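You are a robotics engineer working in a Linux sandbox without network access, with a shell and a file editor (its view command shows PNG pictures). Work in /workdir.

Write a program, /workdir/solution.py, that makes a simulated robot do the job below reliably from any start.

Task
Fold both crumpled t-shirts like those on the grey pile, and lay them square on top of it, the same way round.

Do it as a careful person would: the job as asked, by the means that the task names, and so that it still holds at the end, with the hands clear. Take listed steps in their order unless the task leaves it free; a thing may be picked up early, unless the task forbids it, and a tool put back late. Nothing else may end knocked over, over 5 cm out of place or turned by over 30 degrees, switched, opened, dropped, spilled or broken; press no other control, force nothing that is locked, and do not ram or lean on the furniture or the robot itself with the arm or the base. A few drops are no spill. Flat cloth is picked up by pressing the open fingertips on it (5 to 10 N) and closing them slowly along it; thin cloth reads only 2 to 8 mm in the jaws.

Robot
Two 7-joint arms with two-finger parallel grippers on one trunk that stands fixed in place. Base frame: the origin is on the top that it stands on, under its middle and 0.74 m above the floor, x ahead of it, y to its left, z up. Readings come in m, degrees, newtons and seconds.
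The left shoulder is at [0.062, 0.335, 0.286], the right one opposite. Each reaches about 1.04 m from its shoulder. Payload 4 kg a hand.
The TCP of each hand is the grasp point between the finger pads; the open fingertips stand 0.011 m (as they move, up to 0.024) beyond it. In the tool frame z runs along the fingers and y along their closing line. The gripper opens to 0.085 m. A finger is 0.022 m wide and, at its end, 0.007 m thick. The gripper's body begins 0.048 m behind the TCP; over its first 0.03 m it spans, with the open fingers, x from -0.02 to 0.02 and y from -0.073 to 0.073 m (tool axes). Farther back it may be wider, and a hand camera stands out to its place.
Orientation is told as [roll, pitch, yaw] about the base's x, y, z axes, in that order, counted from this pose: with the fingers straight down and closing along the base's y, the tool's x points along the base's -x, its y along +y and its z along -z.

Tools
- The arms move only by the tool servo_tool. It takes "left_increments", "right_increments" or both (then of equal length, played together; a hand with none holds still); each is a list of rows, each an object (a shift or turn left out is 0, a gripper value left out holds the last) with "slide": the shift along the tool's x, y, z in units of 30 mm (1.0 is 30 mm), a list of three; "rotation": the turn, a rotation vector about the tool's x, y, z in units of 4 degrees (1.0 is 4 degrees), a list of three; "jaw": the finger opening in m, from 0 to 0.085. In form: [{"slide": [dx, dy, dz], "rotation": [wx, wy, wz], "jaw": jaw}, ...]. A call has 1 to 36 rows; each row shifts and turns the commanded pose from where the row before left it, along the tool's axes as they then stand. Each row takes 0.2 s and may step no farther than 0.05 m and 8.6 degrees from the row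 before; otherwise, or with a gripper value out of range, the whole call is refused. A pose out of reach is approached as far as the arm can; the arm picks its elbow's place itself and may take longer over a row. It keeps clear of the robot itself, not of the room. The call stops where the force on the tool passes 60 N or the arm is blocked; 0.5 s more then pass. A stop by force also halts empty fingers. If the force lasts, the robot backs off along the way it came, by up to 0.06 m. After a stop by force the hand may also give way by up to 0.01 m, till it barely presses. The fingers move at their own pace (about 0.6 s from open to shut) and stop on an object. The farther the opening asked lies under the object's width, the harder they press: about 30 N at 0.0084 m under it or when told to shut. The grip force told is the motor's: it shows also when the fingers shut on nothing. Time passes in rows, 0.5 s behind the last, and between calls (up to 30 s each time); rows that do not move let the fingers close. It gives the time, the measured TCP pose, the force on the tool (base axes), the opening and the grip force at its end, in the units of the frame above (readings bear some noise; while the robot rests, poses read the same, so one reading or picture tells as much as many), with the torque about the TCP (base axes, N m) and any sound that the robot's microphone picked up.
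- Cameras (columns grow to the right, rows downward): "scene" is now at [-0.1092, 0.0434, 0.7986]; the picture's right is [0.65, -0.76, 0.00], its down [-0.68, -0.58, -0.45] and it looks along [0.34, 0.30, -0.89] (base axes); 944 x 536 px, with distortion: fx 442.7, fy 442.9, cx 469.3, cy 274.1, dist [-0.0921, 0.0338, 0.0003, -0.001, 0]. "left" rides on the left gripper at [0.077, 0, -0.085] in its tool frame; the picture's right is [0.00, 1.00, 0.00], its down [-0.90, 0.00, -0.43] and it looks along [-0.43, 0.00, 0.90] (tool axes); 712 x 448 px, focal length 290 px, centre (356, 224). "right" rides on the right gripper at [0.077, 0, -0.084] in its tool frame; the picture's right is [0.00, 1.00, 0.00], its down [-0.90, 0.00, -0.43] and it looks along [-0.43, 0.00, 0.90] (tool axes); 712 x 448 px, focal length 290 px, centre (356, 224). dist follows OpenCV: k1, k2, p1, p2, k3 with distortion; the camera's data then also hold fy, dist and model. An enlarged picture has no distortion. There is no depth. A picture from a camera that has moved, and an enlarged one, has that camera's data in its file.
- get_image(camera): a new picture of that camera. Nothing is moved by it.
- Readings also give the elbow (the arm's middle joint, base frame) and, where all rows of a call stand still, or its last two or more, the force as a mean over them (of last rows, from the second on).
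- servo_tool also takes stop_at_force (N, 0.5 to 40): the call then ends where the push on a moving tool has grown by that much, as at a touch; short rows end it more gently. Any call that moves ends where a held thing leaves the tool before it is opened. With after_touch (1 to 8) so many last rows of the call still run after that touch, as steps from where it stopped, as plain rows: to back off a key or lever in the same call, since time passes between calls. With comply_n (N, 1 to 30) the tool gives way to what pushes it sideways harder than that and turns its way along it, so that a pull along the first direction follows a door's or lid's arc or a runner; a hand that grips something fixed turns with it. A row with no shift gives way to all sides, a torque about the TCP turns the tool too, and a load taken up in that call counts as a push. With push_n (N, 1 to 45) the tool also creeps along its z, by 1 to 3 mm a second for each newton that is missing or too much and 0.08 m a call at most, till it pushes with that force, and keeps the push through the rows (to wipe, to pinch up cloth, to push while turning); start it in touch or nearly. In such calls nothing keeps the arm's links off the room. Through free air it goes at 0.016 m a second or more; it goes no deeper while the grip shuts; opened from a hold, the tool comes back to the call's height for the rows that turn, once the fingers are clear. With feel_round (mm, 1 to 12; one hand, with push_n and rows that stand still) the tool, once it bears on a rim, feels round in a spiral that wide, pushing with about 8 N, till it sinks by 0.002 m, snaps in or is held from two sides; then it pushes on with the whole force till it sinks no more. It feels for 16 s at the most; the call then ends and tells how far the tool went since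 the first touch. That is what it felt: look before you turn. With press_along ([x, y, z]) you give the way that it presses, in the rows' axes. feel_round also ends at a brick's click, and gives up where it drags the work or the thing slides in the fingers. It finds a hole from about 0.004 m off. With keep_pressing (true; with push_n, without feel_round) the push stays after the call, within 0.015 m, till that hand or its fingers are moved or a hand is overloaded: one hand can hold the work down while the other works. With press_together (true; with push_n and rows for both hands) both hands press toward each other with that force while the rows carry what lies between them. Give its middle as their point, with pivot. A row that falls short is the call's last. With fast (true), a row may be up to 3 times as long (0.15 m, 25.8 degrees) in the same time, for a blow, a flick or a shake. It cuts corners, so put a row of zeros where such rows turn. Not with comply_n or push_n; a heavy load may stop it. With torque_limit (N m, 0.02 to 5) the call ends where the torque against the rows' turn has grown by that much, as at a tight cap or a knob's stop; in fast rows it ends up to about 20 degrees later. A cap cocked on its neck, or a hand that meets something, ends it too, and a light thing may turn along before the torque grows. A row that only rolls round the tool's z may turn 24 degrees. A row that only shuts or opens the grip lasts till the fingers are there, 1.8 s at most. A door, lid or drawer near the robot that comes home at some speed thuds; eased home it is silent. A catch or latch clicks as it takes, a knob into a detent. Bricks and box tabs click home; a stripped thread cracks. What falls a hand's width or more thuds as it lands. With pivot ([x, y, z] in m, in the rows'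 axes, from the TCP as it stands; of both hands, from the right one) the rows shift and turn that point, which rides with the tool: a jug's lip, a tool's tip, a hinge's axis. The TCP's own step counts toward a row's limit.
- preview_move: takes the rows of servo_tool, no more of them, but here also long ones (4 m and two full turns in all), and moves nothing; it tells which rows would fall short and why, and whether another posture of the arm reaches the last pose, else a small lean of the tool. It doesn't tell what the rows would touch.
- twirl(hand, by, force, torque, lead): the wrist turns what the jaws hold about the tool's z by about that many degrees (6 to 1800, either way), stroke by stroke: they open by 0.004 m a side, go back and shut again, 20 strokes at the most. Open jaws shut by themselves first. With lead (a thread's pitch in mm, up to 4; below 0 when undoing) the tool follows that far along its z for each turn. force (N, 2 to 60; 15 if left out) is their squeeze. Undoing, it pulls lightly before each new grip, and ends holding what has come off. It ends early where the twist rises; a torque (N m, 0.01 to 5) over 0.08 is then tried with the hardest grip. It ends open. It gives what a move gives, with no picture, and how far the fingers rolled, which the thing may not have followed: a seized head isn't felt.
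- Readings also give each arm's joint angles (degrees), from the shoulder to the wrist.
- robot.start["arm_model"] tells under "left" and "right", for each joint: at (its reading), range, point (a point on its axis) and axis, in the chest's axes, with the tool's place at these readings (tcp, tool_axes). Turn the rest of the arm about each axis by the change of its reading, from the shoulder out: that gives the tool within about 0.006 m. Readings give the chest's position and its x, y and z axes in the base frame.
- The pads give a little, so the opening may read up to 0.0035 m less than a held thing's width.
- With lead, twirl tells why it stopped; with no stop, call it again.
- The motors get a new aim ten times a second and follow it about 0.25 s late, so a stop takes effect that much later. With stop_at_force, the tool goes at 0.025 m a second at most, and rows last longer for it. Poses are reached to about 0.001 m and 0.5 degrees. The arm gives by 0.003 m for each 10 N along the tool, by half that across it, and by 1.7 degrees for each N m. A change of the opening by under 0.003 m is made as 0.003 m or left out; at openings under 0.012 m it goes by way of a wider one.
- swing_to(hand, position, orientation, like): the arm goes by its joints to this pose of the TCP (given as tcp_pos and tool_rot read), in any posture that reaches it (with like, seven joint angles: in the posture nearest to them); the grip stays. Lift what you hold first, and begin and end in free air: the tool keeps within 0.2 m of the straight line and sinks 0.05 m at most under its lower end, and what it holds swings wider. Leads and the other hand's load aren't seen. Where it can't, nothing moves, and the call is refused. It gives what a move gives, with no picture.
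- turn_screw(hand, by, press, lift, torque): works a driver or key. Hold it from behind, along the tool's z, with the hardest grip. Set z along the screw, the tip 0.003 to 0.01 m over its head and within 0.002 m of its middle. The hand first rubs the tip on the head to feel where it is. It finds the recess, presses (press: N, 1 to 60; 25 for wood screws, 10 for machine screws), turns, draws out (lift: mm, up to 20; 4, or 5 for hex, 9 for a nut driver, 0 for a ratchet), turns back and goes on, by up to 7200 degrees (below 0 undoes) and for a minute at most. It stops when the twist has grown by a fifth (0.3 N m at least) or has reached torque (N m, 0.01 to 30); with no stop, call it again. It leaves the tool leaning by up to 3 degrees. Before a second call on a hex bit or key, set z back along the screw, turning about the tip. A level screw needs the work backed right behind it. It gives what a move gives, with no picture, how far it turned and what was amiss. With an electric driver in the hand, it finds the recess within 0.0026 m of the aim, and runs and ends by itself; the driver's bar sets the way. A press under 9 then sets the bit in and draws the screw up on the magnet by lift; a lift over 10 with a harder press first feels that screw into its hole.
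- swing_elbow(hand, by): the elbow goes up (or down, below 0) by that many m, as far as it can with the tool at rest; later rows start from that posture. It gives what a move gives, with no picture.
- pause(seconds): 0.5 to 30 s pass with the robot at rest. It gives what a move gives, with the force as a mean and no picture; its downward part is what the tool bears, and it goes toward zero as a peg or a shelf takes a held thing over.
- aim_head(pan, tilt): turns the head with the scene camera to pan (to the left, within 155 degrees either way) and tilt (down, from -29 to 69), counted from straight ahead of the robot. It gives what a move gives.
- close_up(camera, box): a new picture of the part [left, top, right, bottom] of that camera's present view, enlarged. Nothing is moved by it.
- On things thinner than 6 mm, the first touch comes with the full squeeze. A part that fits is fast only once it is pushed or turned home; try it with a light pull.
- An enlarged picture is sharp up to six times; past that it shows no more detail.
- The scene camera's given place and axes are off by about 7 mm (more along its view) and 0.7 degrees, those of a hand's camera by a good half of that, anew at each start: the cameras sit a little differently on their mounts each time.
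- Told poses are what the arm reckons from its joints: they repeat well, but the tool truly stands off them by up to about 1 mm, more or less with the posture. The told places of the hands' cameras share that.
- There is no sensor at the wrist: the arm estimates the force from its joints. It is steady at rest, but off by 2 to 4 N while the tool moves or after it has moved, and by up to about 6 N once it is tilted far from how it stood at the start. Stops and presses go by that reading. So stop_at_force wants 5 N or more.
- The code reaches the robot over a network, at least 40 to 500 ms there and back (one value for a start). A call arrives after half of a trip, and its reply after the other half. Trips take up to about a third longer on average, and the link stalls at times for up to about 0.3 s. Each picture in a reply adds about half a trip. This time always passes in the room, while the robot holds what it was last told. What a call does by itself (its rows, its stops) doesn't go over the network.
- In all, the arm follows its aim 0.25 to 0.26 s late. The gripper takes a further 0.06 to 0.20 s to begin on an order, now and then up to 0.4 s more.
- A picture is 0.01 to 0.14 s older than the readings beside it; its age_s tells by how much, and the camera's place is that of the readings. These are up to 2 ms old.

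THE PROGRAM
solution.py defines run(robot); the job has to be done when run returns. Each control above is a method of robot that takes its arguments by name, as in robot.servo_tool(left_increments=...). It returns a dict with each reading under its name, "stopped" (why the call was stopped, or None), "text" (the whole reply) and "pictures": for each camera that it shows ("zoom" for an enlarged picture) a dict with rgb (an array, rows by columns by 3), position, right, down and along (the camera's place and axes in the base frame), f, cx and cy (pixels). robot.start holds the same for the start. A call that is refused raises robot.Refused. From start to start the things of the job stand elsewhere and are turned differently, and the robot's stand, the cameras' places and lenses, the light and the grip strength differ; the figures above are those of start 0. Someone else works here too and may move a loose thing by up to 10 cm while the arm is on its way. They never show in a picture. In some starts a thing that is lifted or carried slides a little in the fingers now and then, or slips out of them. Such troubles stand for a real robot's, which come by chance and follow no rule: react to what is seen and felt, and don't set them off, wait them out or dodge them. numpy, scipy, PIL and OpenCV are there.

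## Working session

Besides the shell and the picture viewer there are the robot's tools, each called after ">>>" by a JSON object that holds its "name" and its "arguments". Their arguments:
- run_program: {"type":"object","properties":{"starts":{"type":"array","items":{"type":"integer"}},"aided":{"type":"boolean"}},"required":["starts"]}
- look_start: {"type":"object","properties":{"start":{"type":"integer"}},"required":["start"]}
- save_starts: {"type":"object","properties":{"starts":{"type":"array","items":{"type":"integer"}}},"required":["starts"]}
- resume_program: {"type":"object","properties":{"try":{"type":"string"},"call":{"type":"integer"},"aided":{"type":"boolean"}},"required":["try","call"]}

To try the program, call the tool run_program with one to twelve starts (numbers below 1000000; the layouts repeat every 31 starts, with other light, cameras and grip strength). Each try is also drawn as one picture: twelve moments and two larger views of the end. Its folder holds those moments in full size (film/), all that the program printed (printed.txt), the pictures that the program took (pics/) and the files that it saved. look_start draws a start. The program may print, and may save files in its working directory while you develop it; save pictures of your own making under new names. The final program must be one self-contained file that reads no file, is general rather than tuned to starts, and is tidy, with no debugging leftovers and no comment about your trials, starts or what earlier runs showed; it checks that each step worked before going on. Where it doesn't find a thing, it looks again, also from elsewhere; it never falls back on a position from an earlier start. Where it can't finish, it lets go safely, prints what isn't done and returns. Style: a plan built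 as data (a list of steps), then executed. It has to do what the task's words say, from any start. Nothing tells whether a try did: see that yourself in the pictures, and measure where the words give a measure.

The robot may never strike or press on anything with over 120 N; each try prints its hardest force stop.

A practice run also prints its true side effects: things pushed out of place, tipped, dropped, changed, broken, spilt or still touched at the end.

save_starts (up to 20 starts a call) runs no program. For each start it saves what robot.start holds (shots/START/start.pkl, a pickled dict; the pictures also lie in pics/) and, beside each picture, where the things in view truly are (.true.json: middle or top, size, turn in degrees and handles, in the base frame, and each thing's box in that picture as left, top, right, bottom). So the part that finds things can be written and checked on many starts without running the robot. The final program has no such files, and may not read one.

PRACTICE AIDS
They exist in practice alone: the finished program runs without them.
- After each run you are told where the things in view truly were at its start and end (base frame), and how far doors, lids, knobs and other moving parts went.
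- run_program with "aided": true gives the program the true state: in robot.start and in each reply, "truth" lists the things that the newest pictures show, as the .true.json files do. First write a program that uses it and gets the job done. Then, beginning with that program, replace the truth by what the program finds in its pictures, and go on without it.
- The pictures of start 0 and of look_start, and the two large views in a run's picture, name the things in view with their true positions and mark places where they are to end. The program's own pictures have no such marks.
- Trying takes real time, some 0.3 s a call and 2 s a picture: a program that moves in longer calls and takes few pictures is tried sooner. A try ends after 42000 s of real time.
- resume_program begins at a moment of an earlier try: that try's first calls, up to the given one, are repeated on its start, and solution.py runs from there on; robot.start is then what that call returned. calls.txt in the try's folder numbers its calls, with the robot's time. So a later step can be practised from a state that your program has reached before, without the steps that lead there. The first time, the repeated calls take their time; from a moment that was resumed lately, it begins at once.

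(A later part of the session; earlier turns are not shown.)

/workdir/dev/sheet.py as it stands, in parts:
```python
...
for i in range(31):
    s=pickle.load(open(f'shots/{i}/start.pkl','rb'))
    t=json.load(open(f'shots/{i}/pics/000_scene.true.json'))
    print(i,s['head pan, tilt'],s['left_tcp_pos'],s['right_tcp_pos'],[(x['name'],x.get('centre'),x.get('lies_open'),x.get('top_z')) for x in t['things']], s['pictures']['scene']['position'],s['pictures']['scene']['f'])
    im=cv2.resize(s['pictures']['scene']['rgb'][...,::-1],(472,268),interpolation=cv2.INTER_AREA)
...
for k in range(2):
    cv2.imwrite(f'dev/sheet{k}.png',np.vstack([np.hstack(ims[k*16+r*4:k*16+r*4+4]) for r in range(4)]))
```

View /workdir/dev/sheet0.png

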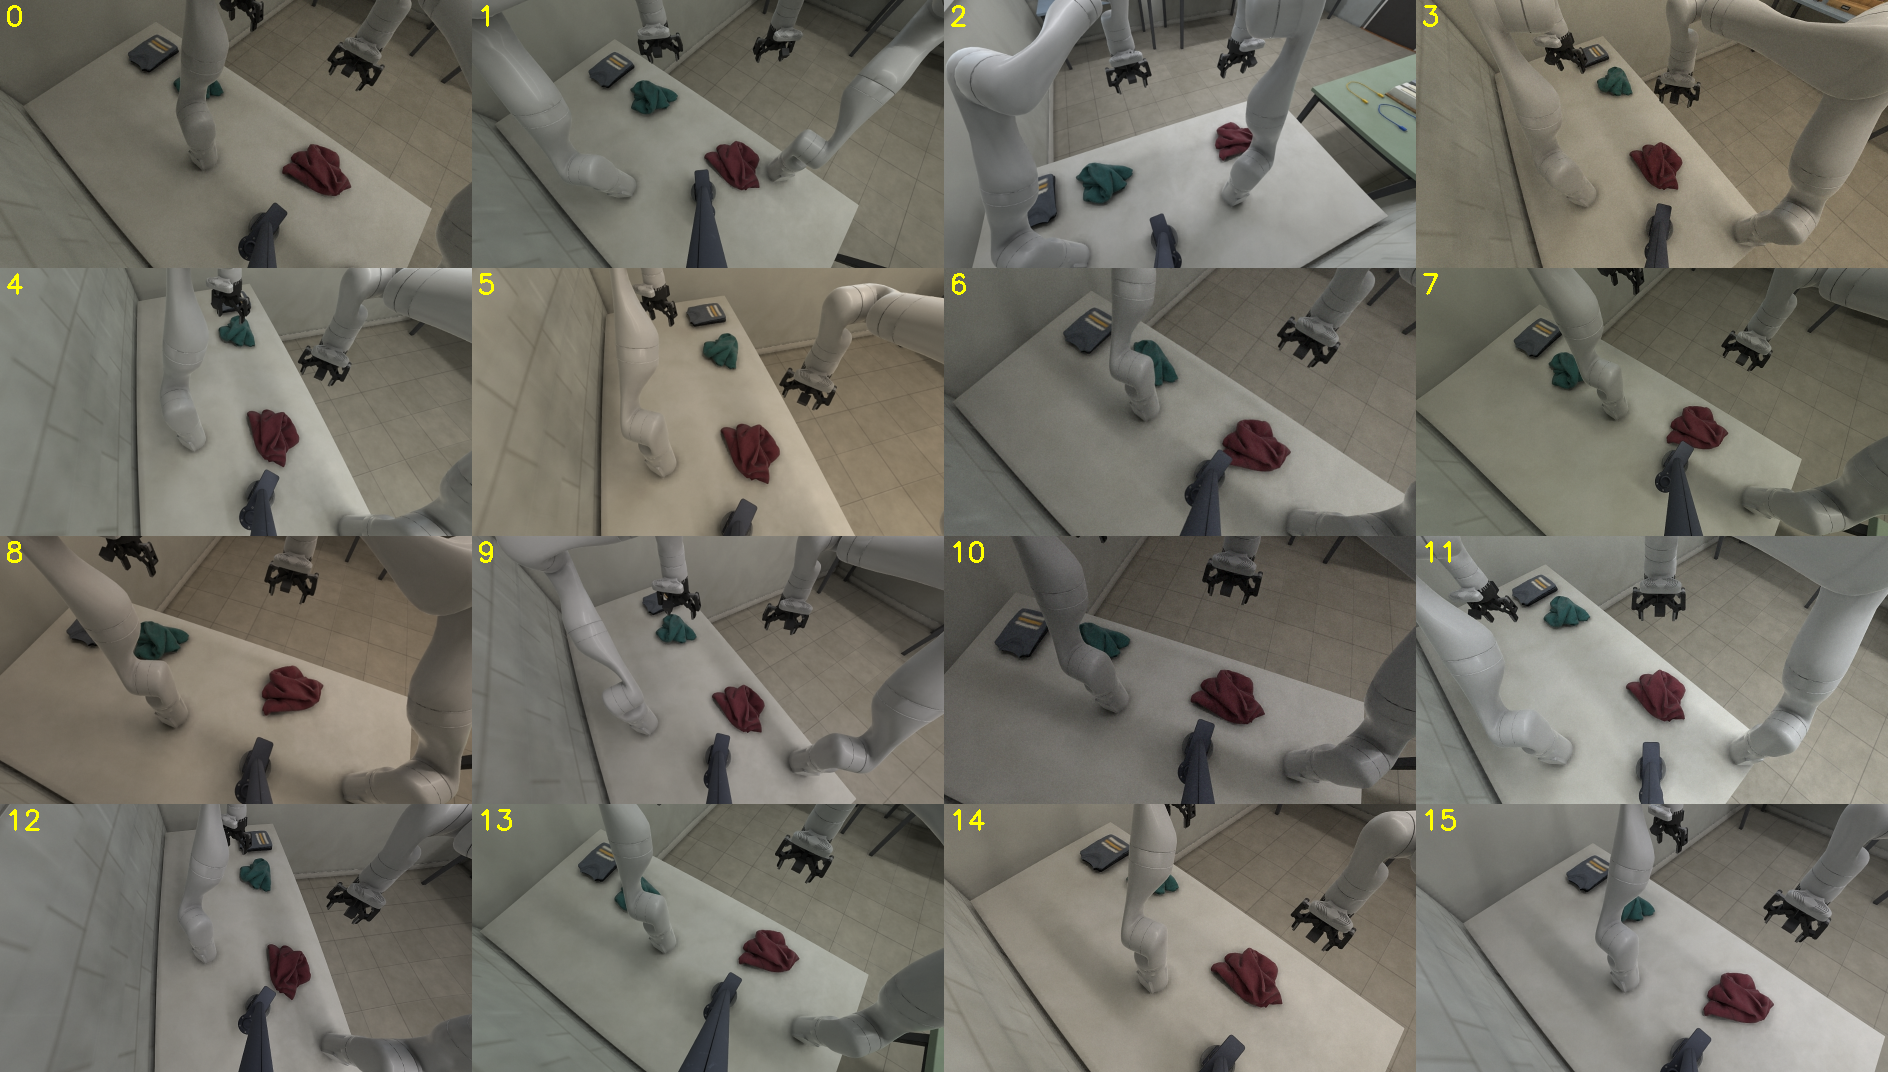

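View /workdir/dev/sheet1.png

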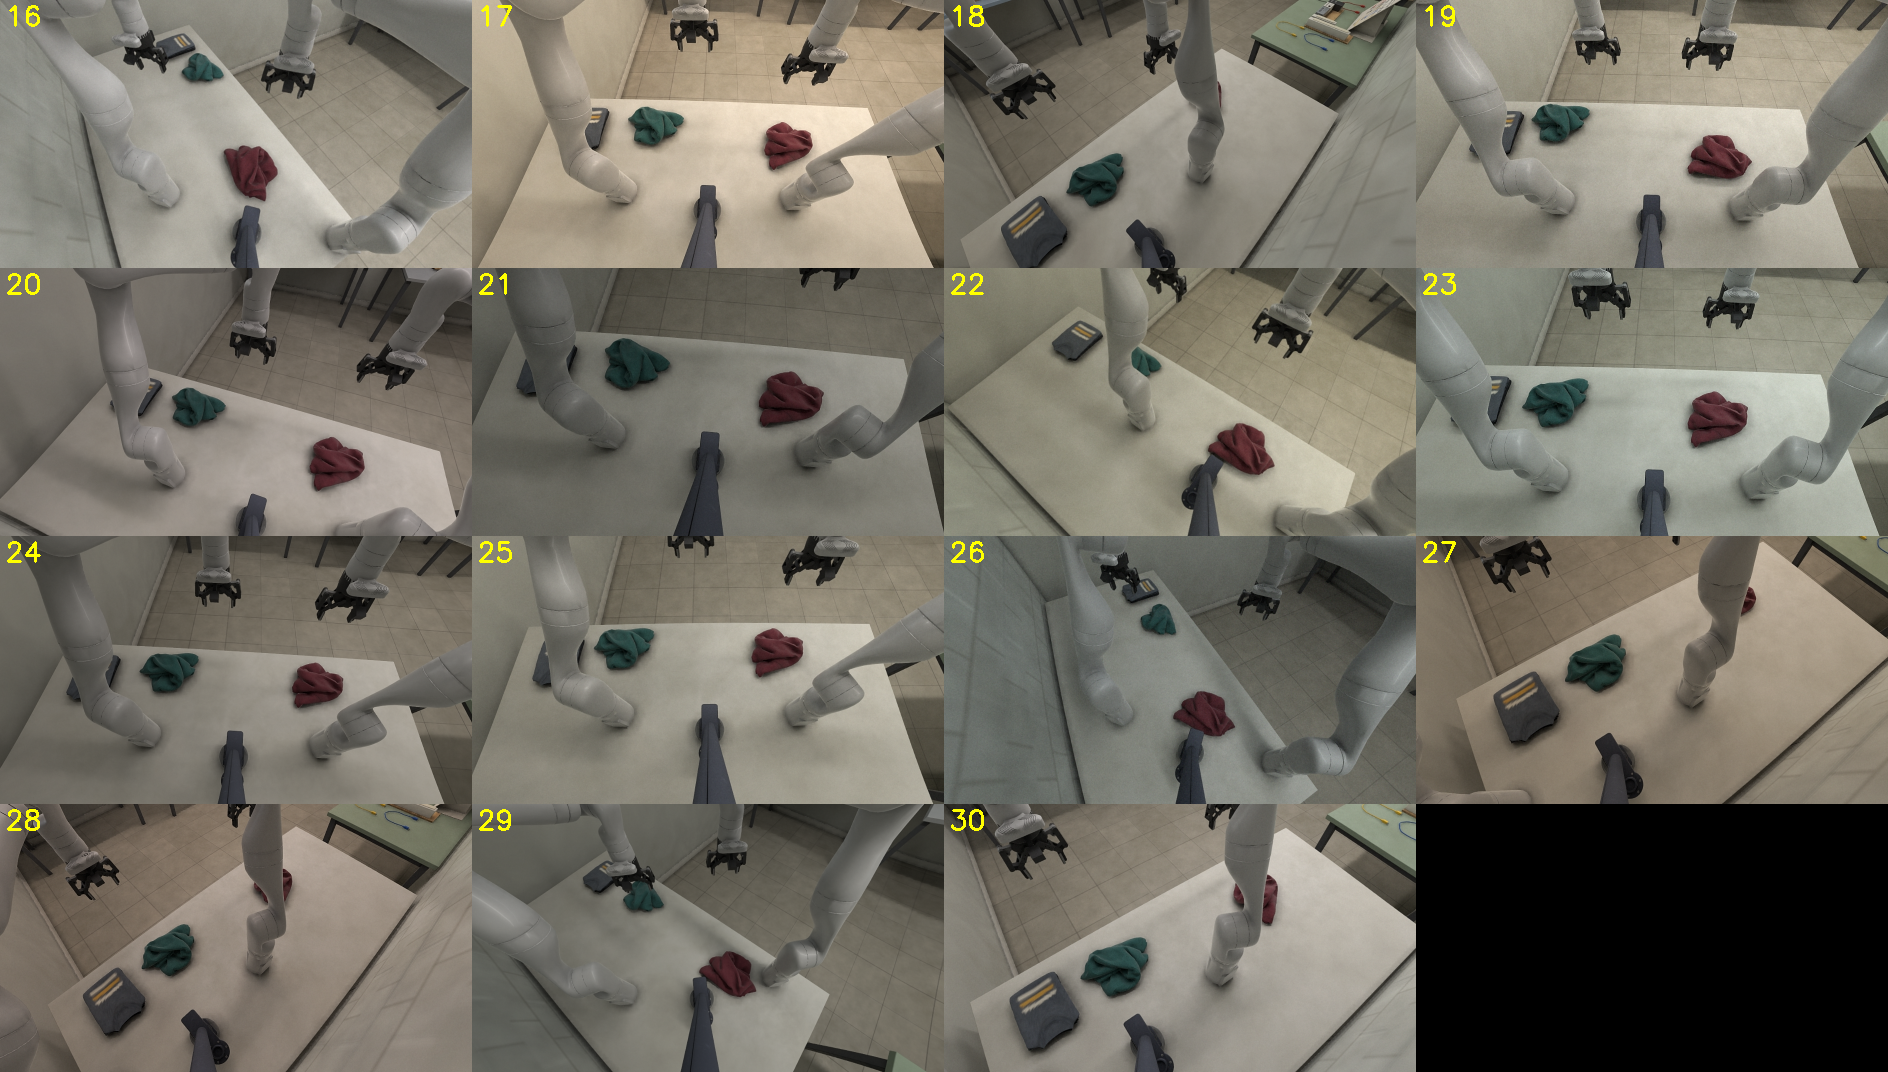

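```bash
cd /workdir; cat > dev/vis.py <<'E'
import pickle,json,numpy as np,cv2
def project(p,P):
    P=np.asarray(P,float)
    d=P-np.asarray(p['position'])
    z=d@np.asarray(p['along']); zz=np.maximum(z,1e-3)
    x=d@np.asarray(p['right'])/zz; y=d@np.asarray(p['down'])/zz
    if 'dist' in p and p['dist'] is not None:
        k1,k2,p1,p2,k3=p['dist']; r2=x*x+y*y
        k=1+k1*r2+k2*r2**2+k3*r2**3
        x,y=x*k+2*p1*x*y+p2*(r2+2*x*x),y*k+p1*(r2+2*y*y)+2*p2*x*y
    u=x*p['f']+p['cx']; v=y*p.get('fy',p['f'])+p['cy']
    u=np.where(z>0.01,u,-1e4)
    return np.stack([u,v],-1)
def top(p,x0,x1,y0,y1,res,z=0):
    xs=np.arange(x1,x0,-res); ys=np.arange(y1,y0,-res)
    X,Y=np.meshgrid(xs,ys,indexing='ij')
    uv=project(p,np.stack([X,Y,X*0+z],-1)).astype(np.float32)
    return cv2.remap(np.ascontiguousarray(p['rgb'][...,::-1]),uv[...,0],uv[...,1],cv2.INTER_LINEAR)
def load(path):
    p=json.load(open(path.replace('.png','.json')))
    p['rgb']=cv2.imread(path)[...,::-1].copy()
    for k in ('position','right','down','along'): p[k]=np.array(p[k])
    return p
E
cat > dev/sheet2.py <<'E'
import sys; sys.path.insert(0,'dev')
from vis import *
ims=[]
for i in range(31):
    s=pickle.load(open(f'shots/{i}/start.pkl','rb'))
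    r=0.0075
    im=top(s['pictures']['scene'],-0.7,1.3,-1.2,1.3,r)
    im=np.clip(im*1.4,0,255).astype(np.uint8)
    for c in [(0.06,0.33),(0.06,-0.33),(0,0)]:
        cv2.circle(im,(int((1.3-c[1])/r),int((1.3-c[0])/r)),int(0.05/r) if c[0] else 2,(0,255,255),1)
    cv2.putText(im,str(i),(5,25),0,0.9,(0,255,255),2)
    ims.append(im)
    th={}
    for c in ['scene','left','right']:
        for t in json.load(open(f'shots/{i}/pics/000_{c}.true.json'))['things']:
            if 'grey' in t['name'] and t['centre'][2]>.02: th=t
    print(i,th.get('centre'),th.get('size'),th.get('yaw'))
ims+= [ims[0]*0]*5
for k in range(2):
    cv2.imwrite(f'dev/sheet{k}.png',np.vstack([np.hstack(ims[k*18+r*6:k*18+r*6+6]) for r in range(3)]))
E
python3 dev/sheet2.py
```

```text
0 None None None
1 None None None
2 None None None
3 None None None
4 None None None
5 None None None
6 [0.179, 0.775, 0.031] [0.189, 0.229, 0.021] 91.0
7 None None None
8 None None None
9 None None None
10 None None None
11 None None None
12 None None None
13 None None None
14 None None None
15 None None None
16 None None None
17 None None None
18 None None None
19 None None None
20 None None None
21 None None None
22 None None None
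23 None None None
24 None None None
25 None None None
26 None None None
27 [0.329, 0.175, 0.031] [0.189, 0.229, 0.021] 91.0
28 [0.329, 0.175, 0.031] [0.189, 0.229, 0.021] 91.0
29 None None None
30 None None None
```

View /workdir/dev/sheet0.png

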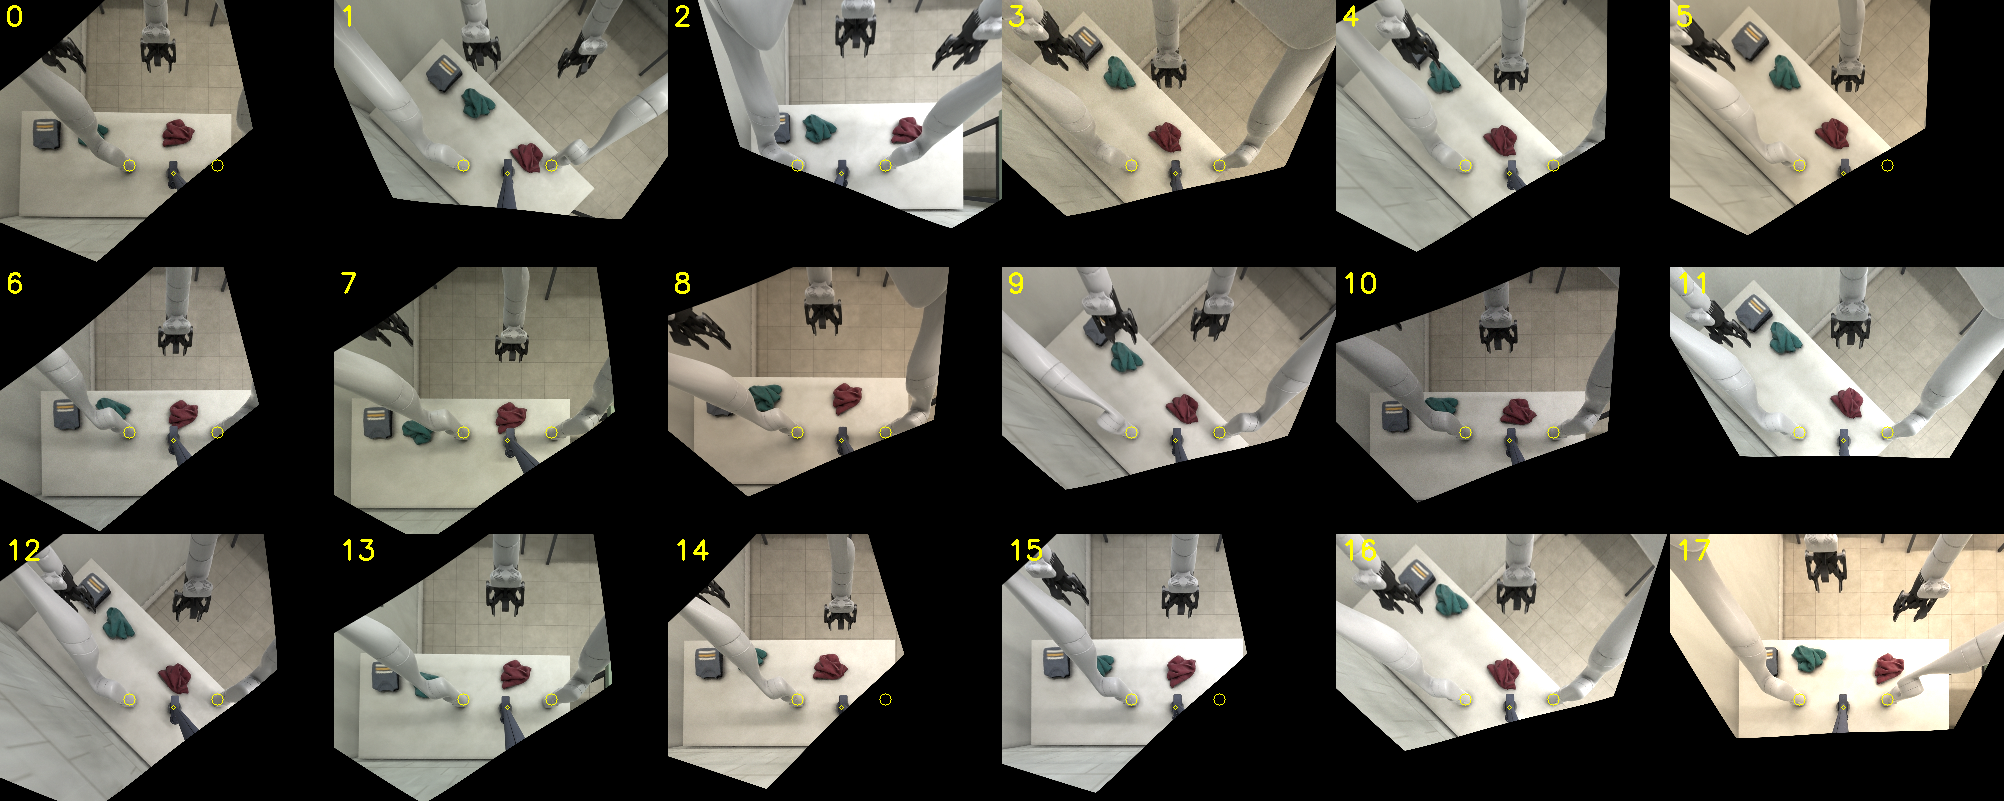

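View /workdir/dev/sheet1.png

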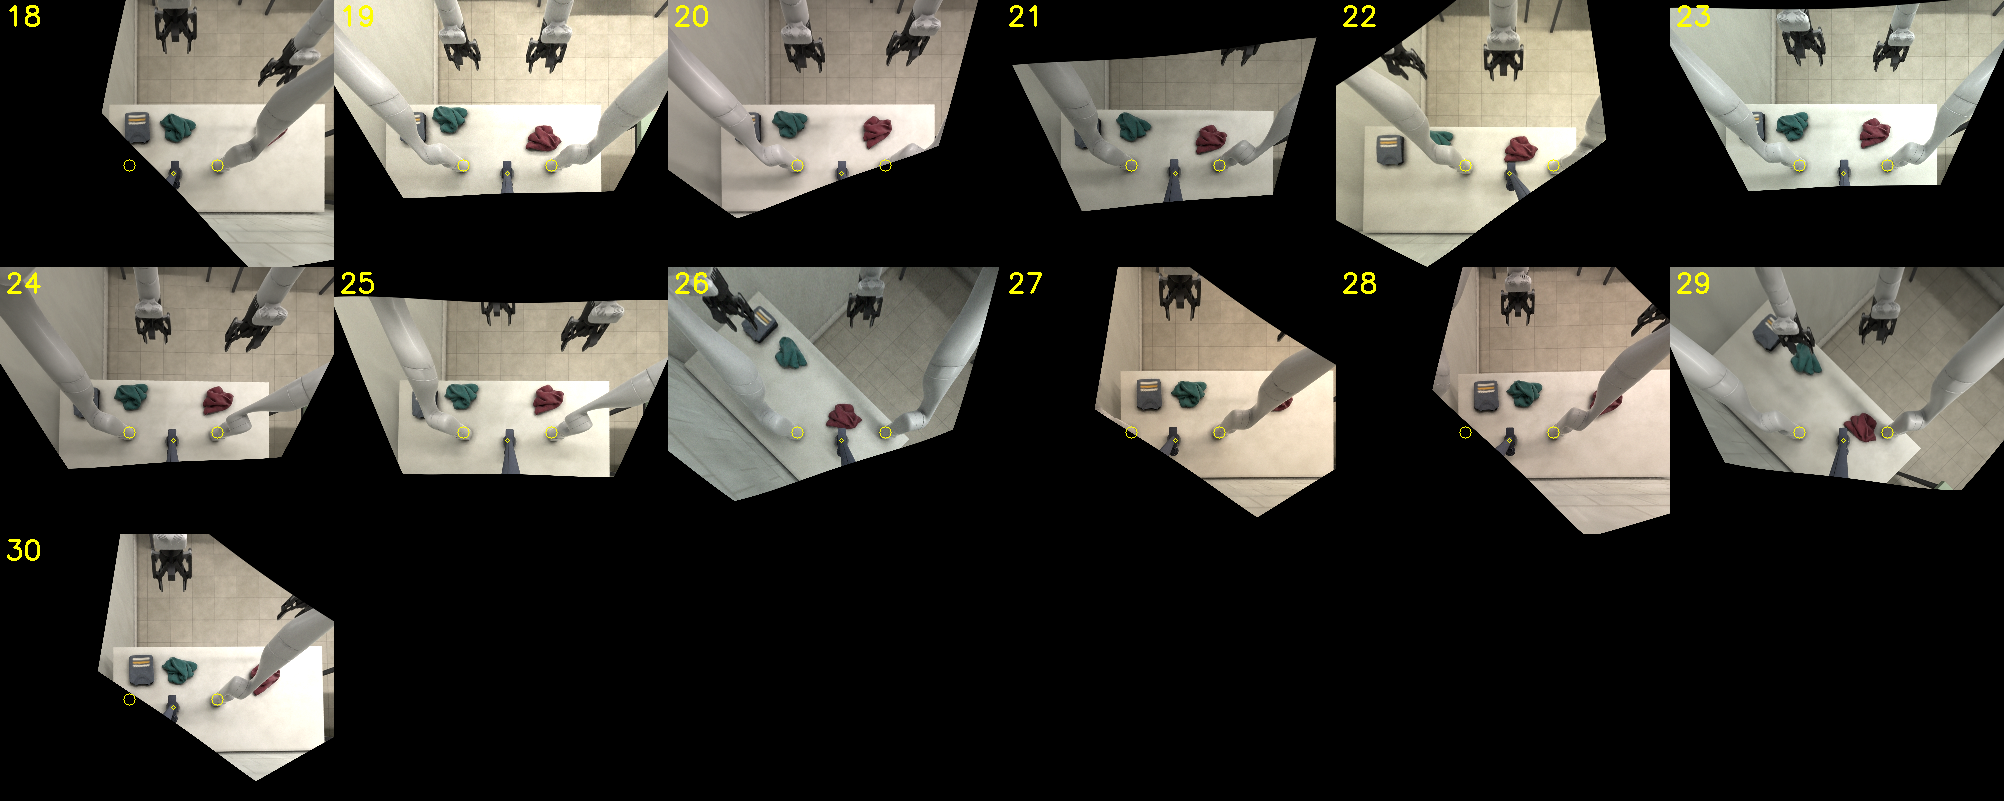

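```bash
cd /workdir; cat > dev/base.py <<'E'
import time, pickle
import numpy as np, cv2
from scipy.spatial.transform import Rotation as Rot
R0=np.diag([-1.,1,-1])
def rot(roll=0,pitch=0,yaw=0): return Rot.from_euler('xyz',[roll,pitch,yaw],degrees=True).as_matrix()@R0
class Bot:
    def __init__(s,robot):
        s.r=robot; s.last=dict(robot.start); s.n=0
    def call(s,name,**k):
        t=time.time()
        o=getattr(s.r,name)(**k); s.last.update(o); s.n+=1
        print(f"[{s.n}] {name} real {time.time()-t:.1f} clock {o.get('clock')} stop {o.get('stopped')} pics {list(o.get('pictures',{}))}",
              *[f"{h[0]}: {o.get(h+'_tcp_pos')} {o.get(h+'_tool_rot')} F{o.get(h+'_contact_force')} w{o.get(h+'_width')}" for h in('left','right') if name in('servo_tool','swing_to')])
        return o
    def pose(s,h): return np.array(s.last[h+'_tcp_pos']),rot(*s.last[h+'_tool_rot'])
    def rows(s,h,poses,jaw=None):
        p,R=s.pose(h); out=[]
        for q,Q in poses:
            out.append(dict(slide=list(map(float,R.T@(q-p)/0.03)),rotation=list(map(float,Rot.from_matrix(R.T@Q).as_rotvec(degrees=True)/4))))
            if jaw is not None: out[-1]['jaw']=jaw
            p,R=q,Q
        return out
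    def move(s,step=0.045,turn=8,jaw=None,**k):
        T={h:k.pop(h) for h in('left','right') if h in k}
        n=1; D={}
        for h,(q,Q) in T.items():
            p,R=s.pose(h); Q=R if Q is None else Q
            w=Rot.from_matrix(R.T@Q).as_rotvec()
            D[h]=(p,R,np.array(q)-p,w)
            n=max(n,int(np.ceil(np.linalg.norm(D[h][2])/step)),int(np.ceil(np.degrees(np.linalg.norm(w))/turn)))
        rows={h:s.rows(h,[(p+d*(i+1)/n,R@Rot.from_rotvec(w*(i+1)/n).as_matrix()) for i in range(n)],jaw) for h,(p,R,d,w) in D.items()}
        for a in range(0,n,36):
            o=s.call('servo_tool',**{h+'_increments':r[a:a+36] for h,r in rows.items()},**k)
        return o
    def jaw(s,hands,w,n=1,**k):
        return s.call('servo_tool',**{h+'_increments':[dict(jaw=w)]*n for h in hands},**k)
E
cat > dev/e1.py <<'E'
def run(robot):
    b=Bot(robot)
    print(robot.start['truth'])
    print([x for x in dir(robot) if not x.startswith('_')])
    o=b.move(left=([0.38,0.68,0.2],rot(0,25,0)),right=([0.33,-0.217,0.2],rot(0,25,0)))
    print(o['text']); print(o.keys()); print(o.get('truth'))
    o=b.call('get_image',camera='left'); print(o['text']); print(o.get('truth'))
    b.call('get_image',camera='right')
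    b.call('close_up',camera='right',box=[178,50,534,398])
    o=b.move(left=([0.39,0.378,0.2],rot(0,25,0)),right=([0.291,-0.217,0.12],rot(0,0,0)))
    b.call('close_up',camera='left',box=[178,50,534,398])
    o=b.move(right=([0.291,-0.217,0.01],rot(0,0,0)),stop_at_force=6)
    print(o['text'])
    o=b.jaw(['right'],0.0)
    print(o['text'])
    o=b.move(right=([0.35,-0.1,0.5],rot(0,0,0)))
    print(o['text'])
    o=b.call('get_image',camera='scene'); print(o.get('truth'))
E
cat dev/base.py dev/e1.py > solution.py
```

```text
(no output)
```

>>> {"name": "run_program", "arguments": {"starts": [23], "aided": true}}

```text
start 23: the program ran to its end; ended at 16 s after 10 calls; force stops 0; side effects: red tee is still touched; picture: runs/004_start23/film.png
truly, at the start (base frame, m): red t-shirt middle [0.291, -0.217, 0.026], its own corners (two of the hem, then the upper outer ends) [[0.273, -0.212, 0.001], [0.313, -0.265, 0.001], [0.34, -0.299, 0.005], [0.216, -0.152, 0.001]], the middle of its top edge [0.305, -0.331, 0.001], 24% lying open; teal t-shirt middle [0.348, 0.378, 0.026], its own corners (two of the hem, then the upper outer ends) [[0.366, 0.37, 0.001], [0.335, 0.429, 0.001], [0.315, 0.467, 0.005], [0.411, 0.301, 0.001]], the middle of its top edge [0.354, 0.493, 0.001], 24% lying open
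truly, at the end (base frame, m): red t-shirt middle [0.353, -0.1, 0.454], its own corners (two of the hem, then the upper outer ends) [[0.33, -0.101, 0.455], [0.373, -0.095, 0.399], [0.401, -0.128, 0.405], [0.291, -0.079, 0.408]], the middle of its top edge [0.36, -0.159, 0.373], 15% lying open; teal t-shirt middle [0.348, 0.378, 0.026], its own corners (two of the hem, then the upper outer ends) [[0.366, 0.37, 0.001], [0.335, 0.429, 0.001], [0.315, 0.467, 0.005], [0.411, 0.301, 0.001]], the middle of its top edge [0.354, 0.493, 0.001], 24% lying open; folded grey t-shirt middle [0.329, 0.675, 0.031], turned 91.0 degrees; folded grey t-shirt middle [0.329, 0.684, 0.01], turned 89.0 degrees

right_contact_force: [-2.8, -1.1, 36.5]
right_mean force: [-2.0, -0.77, 24.93]
right_moment: [-0.34, -0.29, 0.0]
right_width: 0.0236
right_grasp_force: 25.3
right_joint angles: [5.7, 32.3, -27.6, 140.5, 56.7, 18.1, 95.0]
right_elbow: [0.2821, -0.314, 0.6429]
right joints allow a turn about the tool's z of: [360.0, -100.0]
chest position: [-0.0001, 0.0003, 0.2858]
chest axes: [[1.0, 0.0, 0.0003], [0.0, 1.0, -0.0003], [-0.0003, 0.0003, 1.0]]
head pan, tilt: [1.9, 61.2]
[9] servo_tool real 57.4 clock 16.4 stop None pics [] l: [0.3897, 0.3771, 0.1998] [0.3, 25.3, 0.1] F[0.2, -0.1, 0.5] w0.0851 r: [0.3546, -0.1045, 0.4905] [0.5, 0.3, -0.4] F[-1.6, -0.1, -0.5] w0.0193
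clock: 16.4
left_tcp_pos: [0.3897, 0.3771, 0.1998]
left_tool_rot: [0.3, 25.3, 0.1]
left_contact_force: [0.2, -0.1, 0.5]
left_moment: [-0.23, 0.07, -0.14]
left_width: 0.0851
left_grasp_force: 0.0
left_joint angles: [-45.8, 55.4, -79.9, 93.4, 39.1, 99.2, 138.9]
left_elbow: [0.291, 0.5831, 0.53]
right_tcp_pos: [0.3546, -0.1045, 0.4905]
right_tool_rot: [0.5, 0.3, -0.4]
right_contact_force: [-1.6, -0.1, -0.5]
right_moment: [-0.07, -0.15, -0.07]
right_width: 0.0193
right_grasp_force: 26.8
right_joint angles: [-4.3, 19.0, -66.6, 60.2, 18.0, 110.7, 125.1]
right_elbow: [0.19, -0.349, 0.686]
right joints allow a turn about the tool's z of: [320.0, -60.0]
chest position: [0.0, 0.0002, 0.2858]
chest axes: [[1.0, 0.0, 0.0], [0.0, 1.0, 0.0], [0.0, 0.0, 1.0]]
head pan, tilt: [1.9, 61.2]
[10] get_image real 2.0 clock None stop None pics ['scene']
[{'name': 'red t-shirt', 'centre': [0.353, -0.1, 0.454], 'corners': [[0.274, -0.126, 0.469], [0.472, -0.124, 0.432], [0.447, -0.069, 0.457], [0.286, -0.039, 0.422]], 'top_z': 0.515, 'own_corners': [[0.33, -0.102, 0.455], [0.373, -0.096, 0.398], [0.402, -0.128, 0.405], [0.293, -0.08, 0.409]], 'lies_open': 0.15, 'neck': [0.361, -0.159, 0.374]}, {'name': 'teal t-shirt', 'centre': [0.348, 0.378, 0.026], 'corners': [[0.239, 0.419, 0.005], [0.282, 0.302, 0.031], [0.443, 0.281, 0.008], [0.388, 0.485, 0.008]], 'top_z': 0.073, 'own_corners': [[0.366, 0.37, 0.001], [0.335, 0.429, 0.001], [0.315, 0.467, 0.005], [0.411, 0.301, 0.001]], 'lies_open': 0.24, 'neck': [0.354, 0.493, 0.001]}, {'name': 'folded grey t-shirt', 'centre': [0.329, 0.675, 0.031], 'size': [0.189, 0.229, 0.021], 'yaw': 91.0, 'tilt': 0, 'foot_top_z': [0.021, 0.042]}, {'name': 'folded grey t-shirt', 'centre': [0.329, 0.684, 0.01], 'size': [0.189, 0.229, 0.021], 'yaw': 89.0, 'tilt': 0, 'foot_top_z':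 [-0.002, 0.022]}]
```

```bash
cd /workdir; ls -R runs/004_start23; cat runs/004_start23/calls.txt | cut -c1-200; grep -E '^\[[0-9]+\]|dict_keys|Refused' runs/004_start23/printed.txt | cut -c1-700
```

```text
runs/004_start23:
calls.txt
film
film.png
pics
printed.txt
solution.py

runs/004_start23/film:
00_0s.png
01_0s.png
02_6s.png
03_6s.png
04_6s.png
05_13s.png
06_13s.png
07_16s.png
08_16s.png
09_16s.png
10_16s.png
11_16s.png

runs/004_start23/pics:
000_left.json
000_left.png
000_right.json
000_right.png
000_scene.json
000_scene.png
002_left.json
002_left.png
003_right.json
003_right.png
004_zoom.json
004_zoom.png
007_zoom.json
007_zoom.png
012_scene.json
012_scene.png
1 3.4 s servo_tool
2 3.4 s get_image
3 3.5 s get_image
4 3.6 s close_up
5 5.7 s servo_tool
6 5.8 s close_up
7 10.5 s servo_tool
8 13.5 s servo_tool
9 16.4 s servo_tool
10 16.4 s get_image
['Refused', 'start']
[1] servo_tool real 2.9 clock 3.4 stop None pics [] l: [0.3816, 0.6637, 0.2033] [0.0, 23.7, 0.1] F[0.0, -0.5, 0.9] w0.0851 r: [0.3295, -0.2171, 0.2004] [0.0, 24.9, 0.0] F[-0.3, -0.3, 0.4] w0.0851
dict_keys(['stopped', 'text', 'clock', 'left_tcp_pos', 'left_tool_rot', 'left_contact_force', 'left_moment', 'left_width', 'left_grasp_force', 'left_joint angles', 'left_elbow', 'left hand out of reach, approached as far as the arm can', 'right_tcp_pos', 'right_tool_rot', 'right_contact_force', 'right_moment', 'right_width', 'right_grasp_force', 'right_joint angles', 'right_elbow', "left joints allow a turn about the tool's z of", "right joints allow a turn about the tool's z of", 'chest position', 'chest axes', 'head pan, tilt', 'truth', 'pictures'])
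[2] get_image real 0.6 clock None stop None pics ['left']
[3] get_image real 0.5 clock None stop None pics ['right']
[4] close_up real 0.4 clock None stop None pics ['zoom']
[5] servo_tool real 1.7 clock 5.7 stop None pics [] l: [0.3897, 0.3771, 0.1997] [0.4, 25.4, 0.0] F[0.2, -0.3, 0.4] w0.0851 r: [0.2913, -0.2172, 0.1193] [0.0, 0.0, 0.2] F[-0.8, 0.7, 1.3] w0.0851
[6] close_up real 0.8 clock None stop None pics ['zoom']
[7] servo_tool real 35.5 clock 10.5 stop stopped in row 3 (right hand): the force on the tool changed by as much as was asked; the commanded pose now lies on the row's line, as far along as the tool got pics [] l: [0.3896, 0.3772, 0.1997] [0.3, 25.3, 0.1] F[0.3, -0.2, 0.5] w0.0851 r: [0.2912, -0.2166, 0.0275] [0.1, 0.0, -0.2] F[-0.8, 0.4, 5.2] w0.0857
[8] servo_tool real 63.2 clock 13.5 stop None pics [] l: [0.3896, 0.3772, 0.1997] [0.3, 25.3, 0.0] F[0.1, -0.2, 0.4] w0.0851 r: [0.2913, -0.2175, 0.0357] [-0.6, -0.4, -0.1] F[-2.8, -1.1, 36.5] w0.0236
[9] servo_tool real 57.4 clock 16.4 stop None pics [] l: [0.3897, 0.3771, 0.1998] [0.3, 25.3, 0.1] F[0.2, -0.1, 0.5] w0.0851 r: [0.3546, -0.1045, 0.4905] [0.5, 0.3, -0.4] F[-1.6, -0.1, -0.5] w0.0193
[10] get_image real 2.0 clock None stop None pics ['scene']
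```

View /workdir/runs/004_start23/film.png

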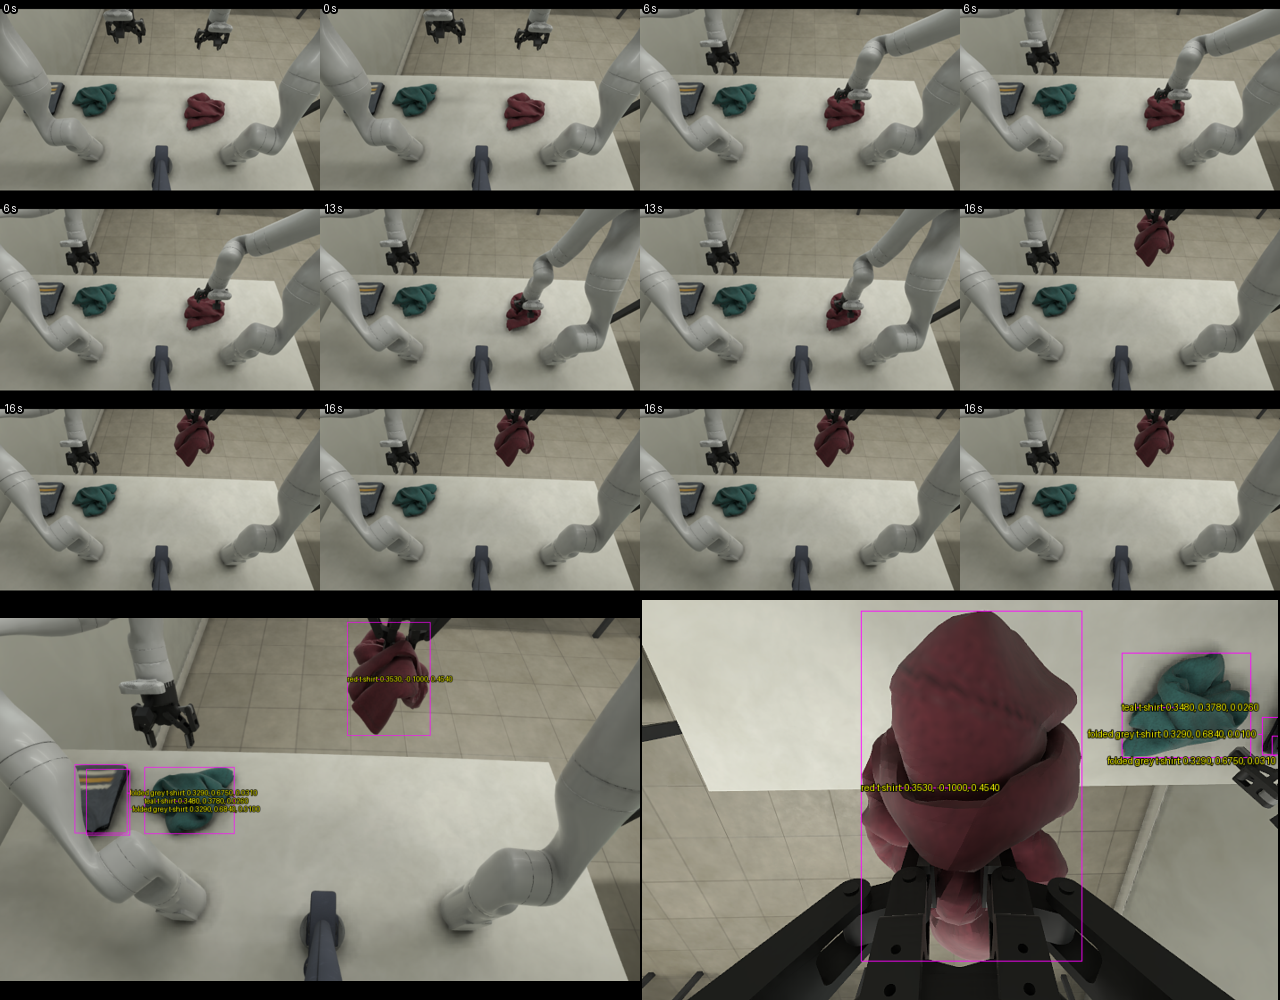

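```bash
cd /workdir; python3 -c "
import cv2,numpy as np
d='runs/004_start23/pics/'
ims=[cv2.imread(d+x) for x in ['002_left.png','004_zoom.png','007_zoom.png']]
print([i.shape for i in ims])
ims=[cv2.resize(i,(int(i.shape[1]*700/i.shape[0]),700)) for i in ims]
ims[0]=ims[0][:,250:900]
cv2.imwrite('dev/a.png',np.clip(np.hstack(ims)*1.5,0,255).astype(np.uint8))
"; cat runs/004_start23/pics/004_zoom.json; python3 -c "import mujoco; print(mujoco.__version__)"; lscpu | head -30; sed -n 1,40p runs/004_start23/printed.txt | cut -c1-400
```

```text
[(448, 712, 3), (448, 712, 3), (448, 712, 3)]
{"position": [0.2957, -0.2191, 0.3094], "right": [-0.0011, 1.0, -0.0002], "down": [0.9999, 0.0011, 0.0087], "along": [0.0087, -0.0002, -1.0], "f": 373.7, "cx": 356.0, "cy": 224.0, "age_s": 0.042}3.10.0
[{'name': 'red t-shirt', 'centre': [0.291, -0.217, 0.026], 'corners': [[0.181, -0.138, 0.008], [0.271, -0.33, 0.008], [0.406, -0.238, 0.005], [0.343, -0.131, 0.031]], 'top_z': 0.073, 'own_corners': [[0.273, -0.212, 0.001], [0.313, -0.265, 0.001], [0.34, -0.299, 0.005], [0.216, -0.152, 0.001]], 'lies_open': 0.24, 'neck': [0.305, -0.331, 0.001]}, {'name': 'teal t-shirt', 'centre': [0.348, 0.378, 0.0
['Refused', 'start']
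[1] servo_tool real 2.9 clock 3.4 stop None pics [] l: [0.3816, 0.6637, 0.2033] [0.0, 23.7, 0.1] F[0.0, -0.5, 0.9] w0.0851 r: [0.3295, -0.2171, 0.2004] [0.0, 24.9, 0.0] F[-0.3, -0.3, 0.4] w0.0851
clock: 3.4
left_tcp_pos: [0.3816, 0.6637, 0.2033]
left_tool_rot: [0.0, 23.7, 0.1]
left_contact_force: [0.0, -0.5, 0.9]
left_moment: [0.02, -0.06, -0.08]
left_width: 0.0851
left_grasp_force: 0.0
left_joint angles: [-67.9, 66.1, -85.7, 72.0, 64.2, 117.1, 175.5]
left_elbow: [0.1932, 0.6881, 0.462]
left hand out of reach, approached as far as the arm can: row 13 (row 13: joint 6, 7 at its end (1 is at the shoulder); short by 0.017 m and 1.0 degrees)
right_tcp_pos: [0.3295, -0.2171, 0.2004]
right_tool_rot: [0.0, 24.9, 0.0]
right_contact_force: [-0.3, -0.3, 0.4]
right_moment: [0.14, -0.01, -0.05]
right_width: 0.0851
right_grasp_force: 0.0
right_joint angles: [-22.3, 36.0, -58.4, 102.9, 15.9, 78.8, 137.7]
right_elbow: [0.282, -0.43, 0.629]
left joints allow a turn about the tool's z of: [0.0, -360.0]
right joints allow a turn about the tool's z of: [360.0, -90.0]
chest position: [0.0, 0.0002, 0.2858]
chest axes: [[1.0, 0.0001, 0.0], [-0.0001, 1.0, 0.0], [0.0, 0.0, 1.0]]
head pan, tilt: [1.9, 61.2]
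dict_keys(['stopped', 'text', 'clock', 'left_tcp_pos', 'left_tool_rot', 'left_contact_force', 'left_moment', 'left_width', 'left_grasp_force', 'left_joint angles', 'left_elbow', 'left hand out of reach, approached as far as the arm can', 'right_tcp_pos', 'right_tool_rot', 'right_contact_force', 'right_moment', 'right_width', 'right_grasp_force', 'right_joint angles', 'right_elbow', "left joints al
[{'name': 'red t-shirt', 'centre': [0.291, -0.217, 0.026], 'corners': [[0.181, -0.138, 0.008], [0.271, -0.33, 0.008], [0.406, -0.238, 0.005], [0.343, -0.131, 0.031]], 'top_z': 0.073, 'own_corners': [[0.273, -0.212, 0.001], [0.313, -0.265, 0.001], [0.34, -0.299, 0.005], [0.216, -0.152, 0.001]], 'lies_open': 0.24, 'neck': [0.305, -0.331, 0.001]}, {'name': 'teal t-shirt', 'centre': [0.348, 0.378, 0.0
[2] get_image real 0.6 clock None stop None pics ['left']
taken
[{'name': 'red t-shirt', 'centre': [0.291, -0.217, 0.026], 'corners': [[0.181, -0.138, 0.008], [0.271, -0.33, 0.008], [0.406, -0.238, 0.005], [0.343, -0.131, 0.031]], 'top_z': 0.073, 'own_corners': [[0.273, -0.212, 0.001], [0.313, -0.265, 0.001], [0.34, -0.299, 0.005], [0.216, -0.152, 0.001]], 'lies_open': 0.24, 'neck': [0.305, -0.331, 0.001]}, {'name': 'teal t-shirt', 'centre': [0.348, 0.378, 0.0
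[3] get_image real 0.5 clock None stop None pics ['right']
[4] close_up real 0.4 clock None stop None pics ['zoom']
[5] servo_tool real 1.7 clock 5.7 stop None pics [] l: [0.3897, 0.3771, 0.1997] [0.4, 25.4, 0.0] F[0.2, -0.3, 0.4] w0.0851 r: [0.2913, -0.2172, 0.1193] [0.0, 0.0, 0.2] F[-0.8, 0.7, 1.3] w0.0851
[6] close_up real 0.8 clock None stop None pics ['zoom']
[7] servo_tool real 35.5 clock 10.5 stop stopped in row 3 (right hand): the force on the tool changed by as much as was asked; the commanded pose now lies on the row's line, as far along as the tool got pics [] l: [0.3896, 0.3772, 0.1997] [0.3, 25.3, 0.1] F[0.3, -0.2, 0.5] w0.0851 r: [0.2912, -0.2166, 0.0275] [0.1, 0.0, -0.2] F[-0.8, 0.4, 5.2] w0.0857
clock: 10.5
left_tcp_pos: [0.3896, 0.3772, 0.1997]
left_tool_rot: [0.3, 25.3, 0.1]
left_contact_force: [0.3, -0.2, 0.5]bash: lscpu: command not found
```

View /workdir/dev/a.png

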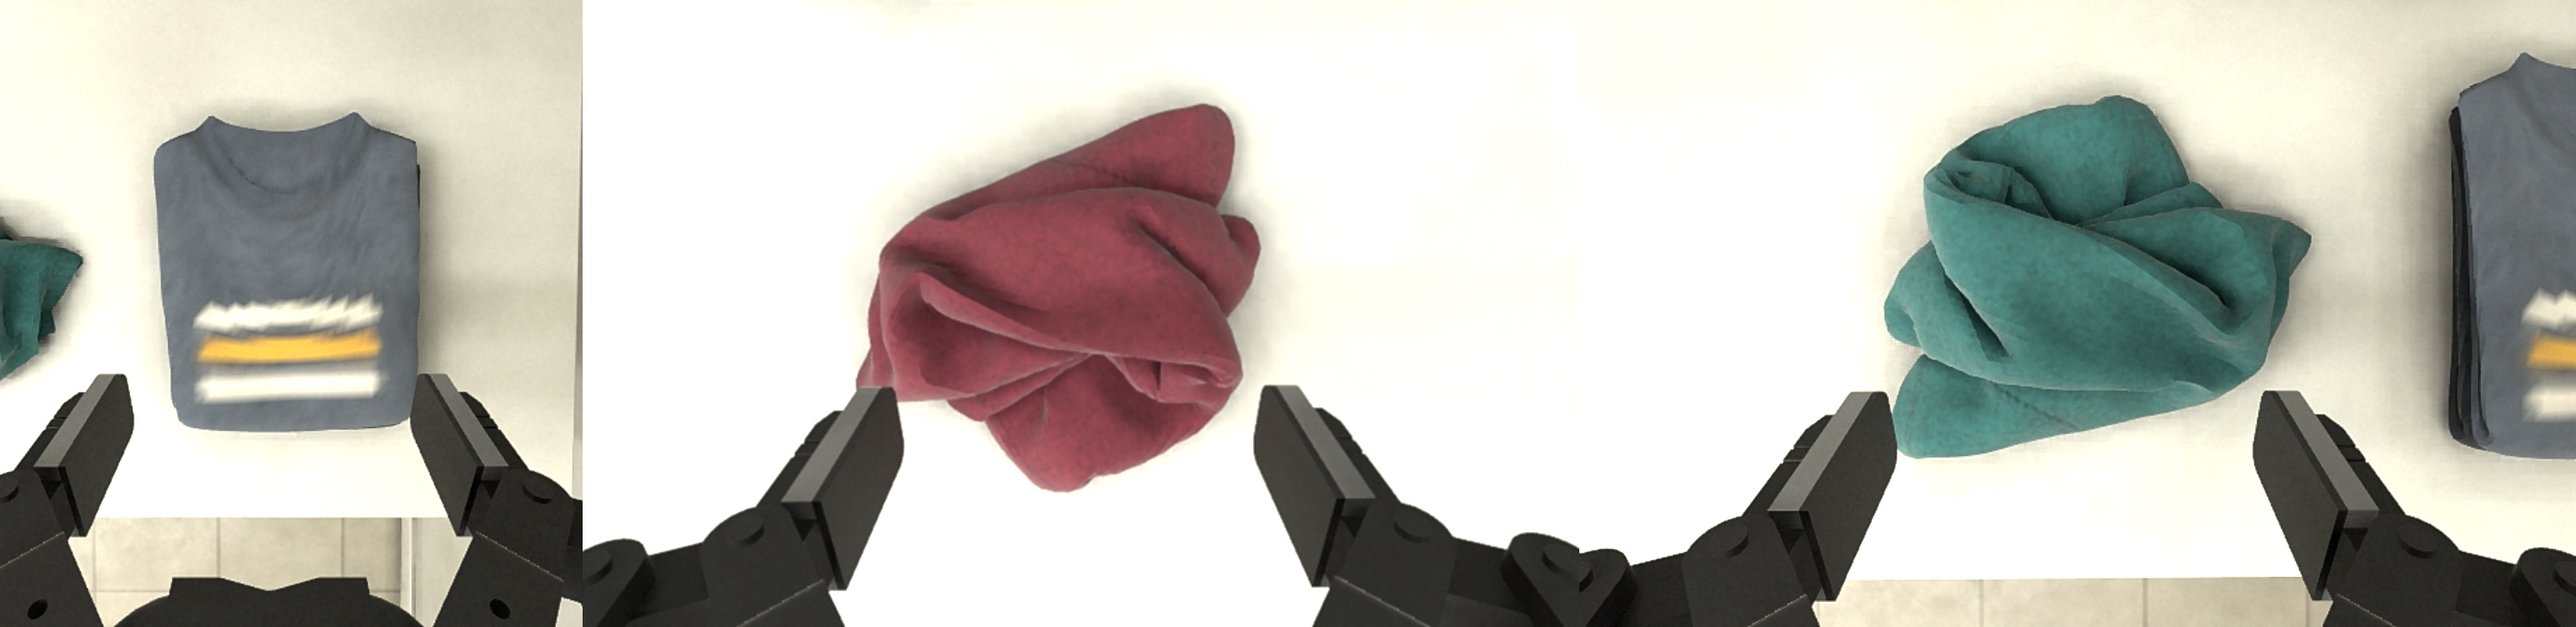

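>>> {"name": "save_starts", "arguments": {"starts": [54,85,116,147,178,209,240,271,302,333,364]}}

```text
shots/54: start.pkl, pics/000_scene.true.json, pics/000_right.true.json, pics/000_left.true.json
shots/85: start.pkl, pics/000_scene.true.json, pics/000_right.true.json, pics/000_left.true.json
shots/116: start.pkl, pics/000_scene.true.json, pics/000_right.true.json, pics/000_left.true.json
shots/147: start.pkl, pics/000_scene.true.json, pics/000_right.true.json, pics/000_left.true.json
shots/178: start.pkl, pics/000_scene.true.json, pics/000_right.true.json, pics/000_left.true.json
shots/209: start.pkl, pics/000_scene.true.json, pics/000_right.true.json, pics/000_left.true.json
shots/240: start.pkl, pics/000_scene.true.json, pics/000_right.true.json, pics/000_left.true.json
shots/271: start.pkl, pics/000_scene.true.json, pics/000_right.true.json, pics/000_left.true.json
shots/302: start.pkl, pics/000_scene.true.json, pics/000_right.true.json, pics/000_left.true.json
shots/333: start.pkl, pics/000_scene.true.json, pics/000_right.true.json, pics/000_left.true.json
shots/364: start.pkl, pics/000_scene.true.json, pics/000_right.true.json, pics/000_left.true.json
```

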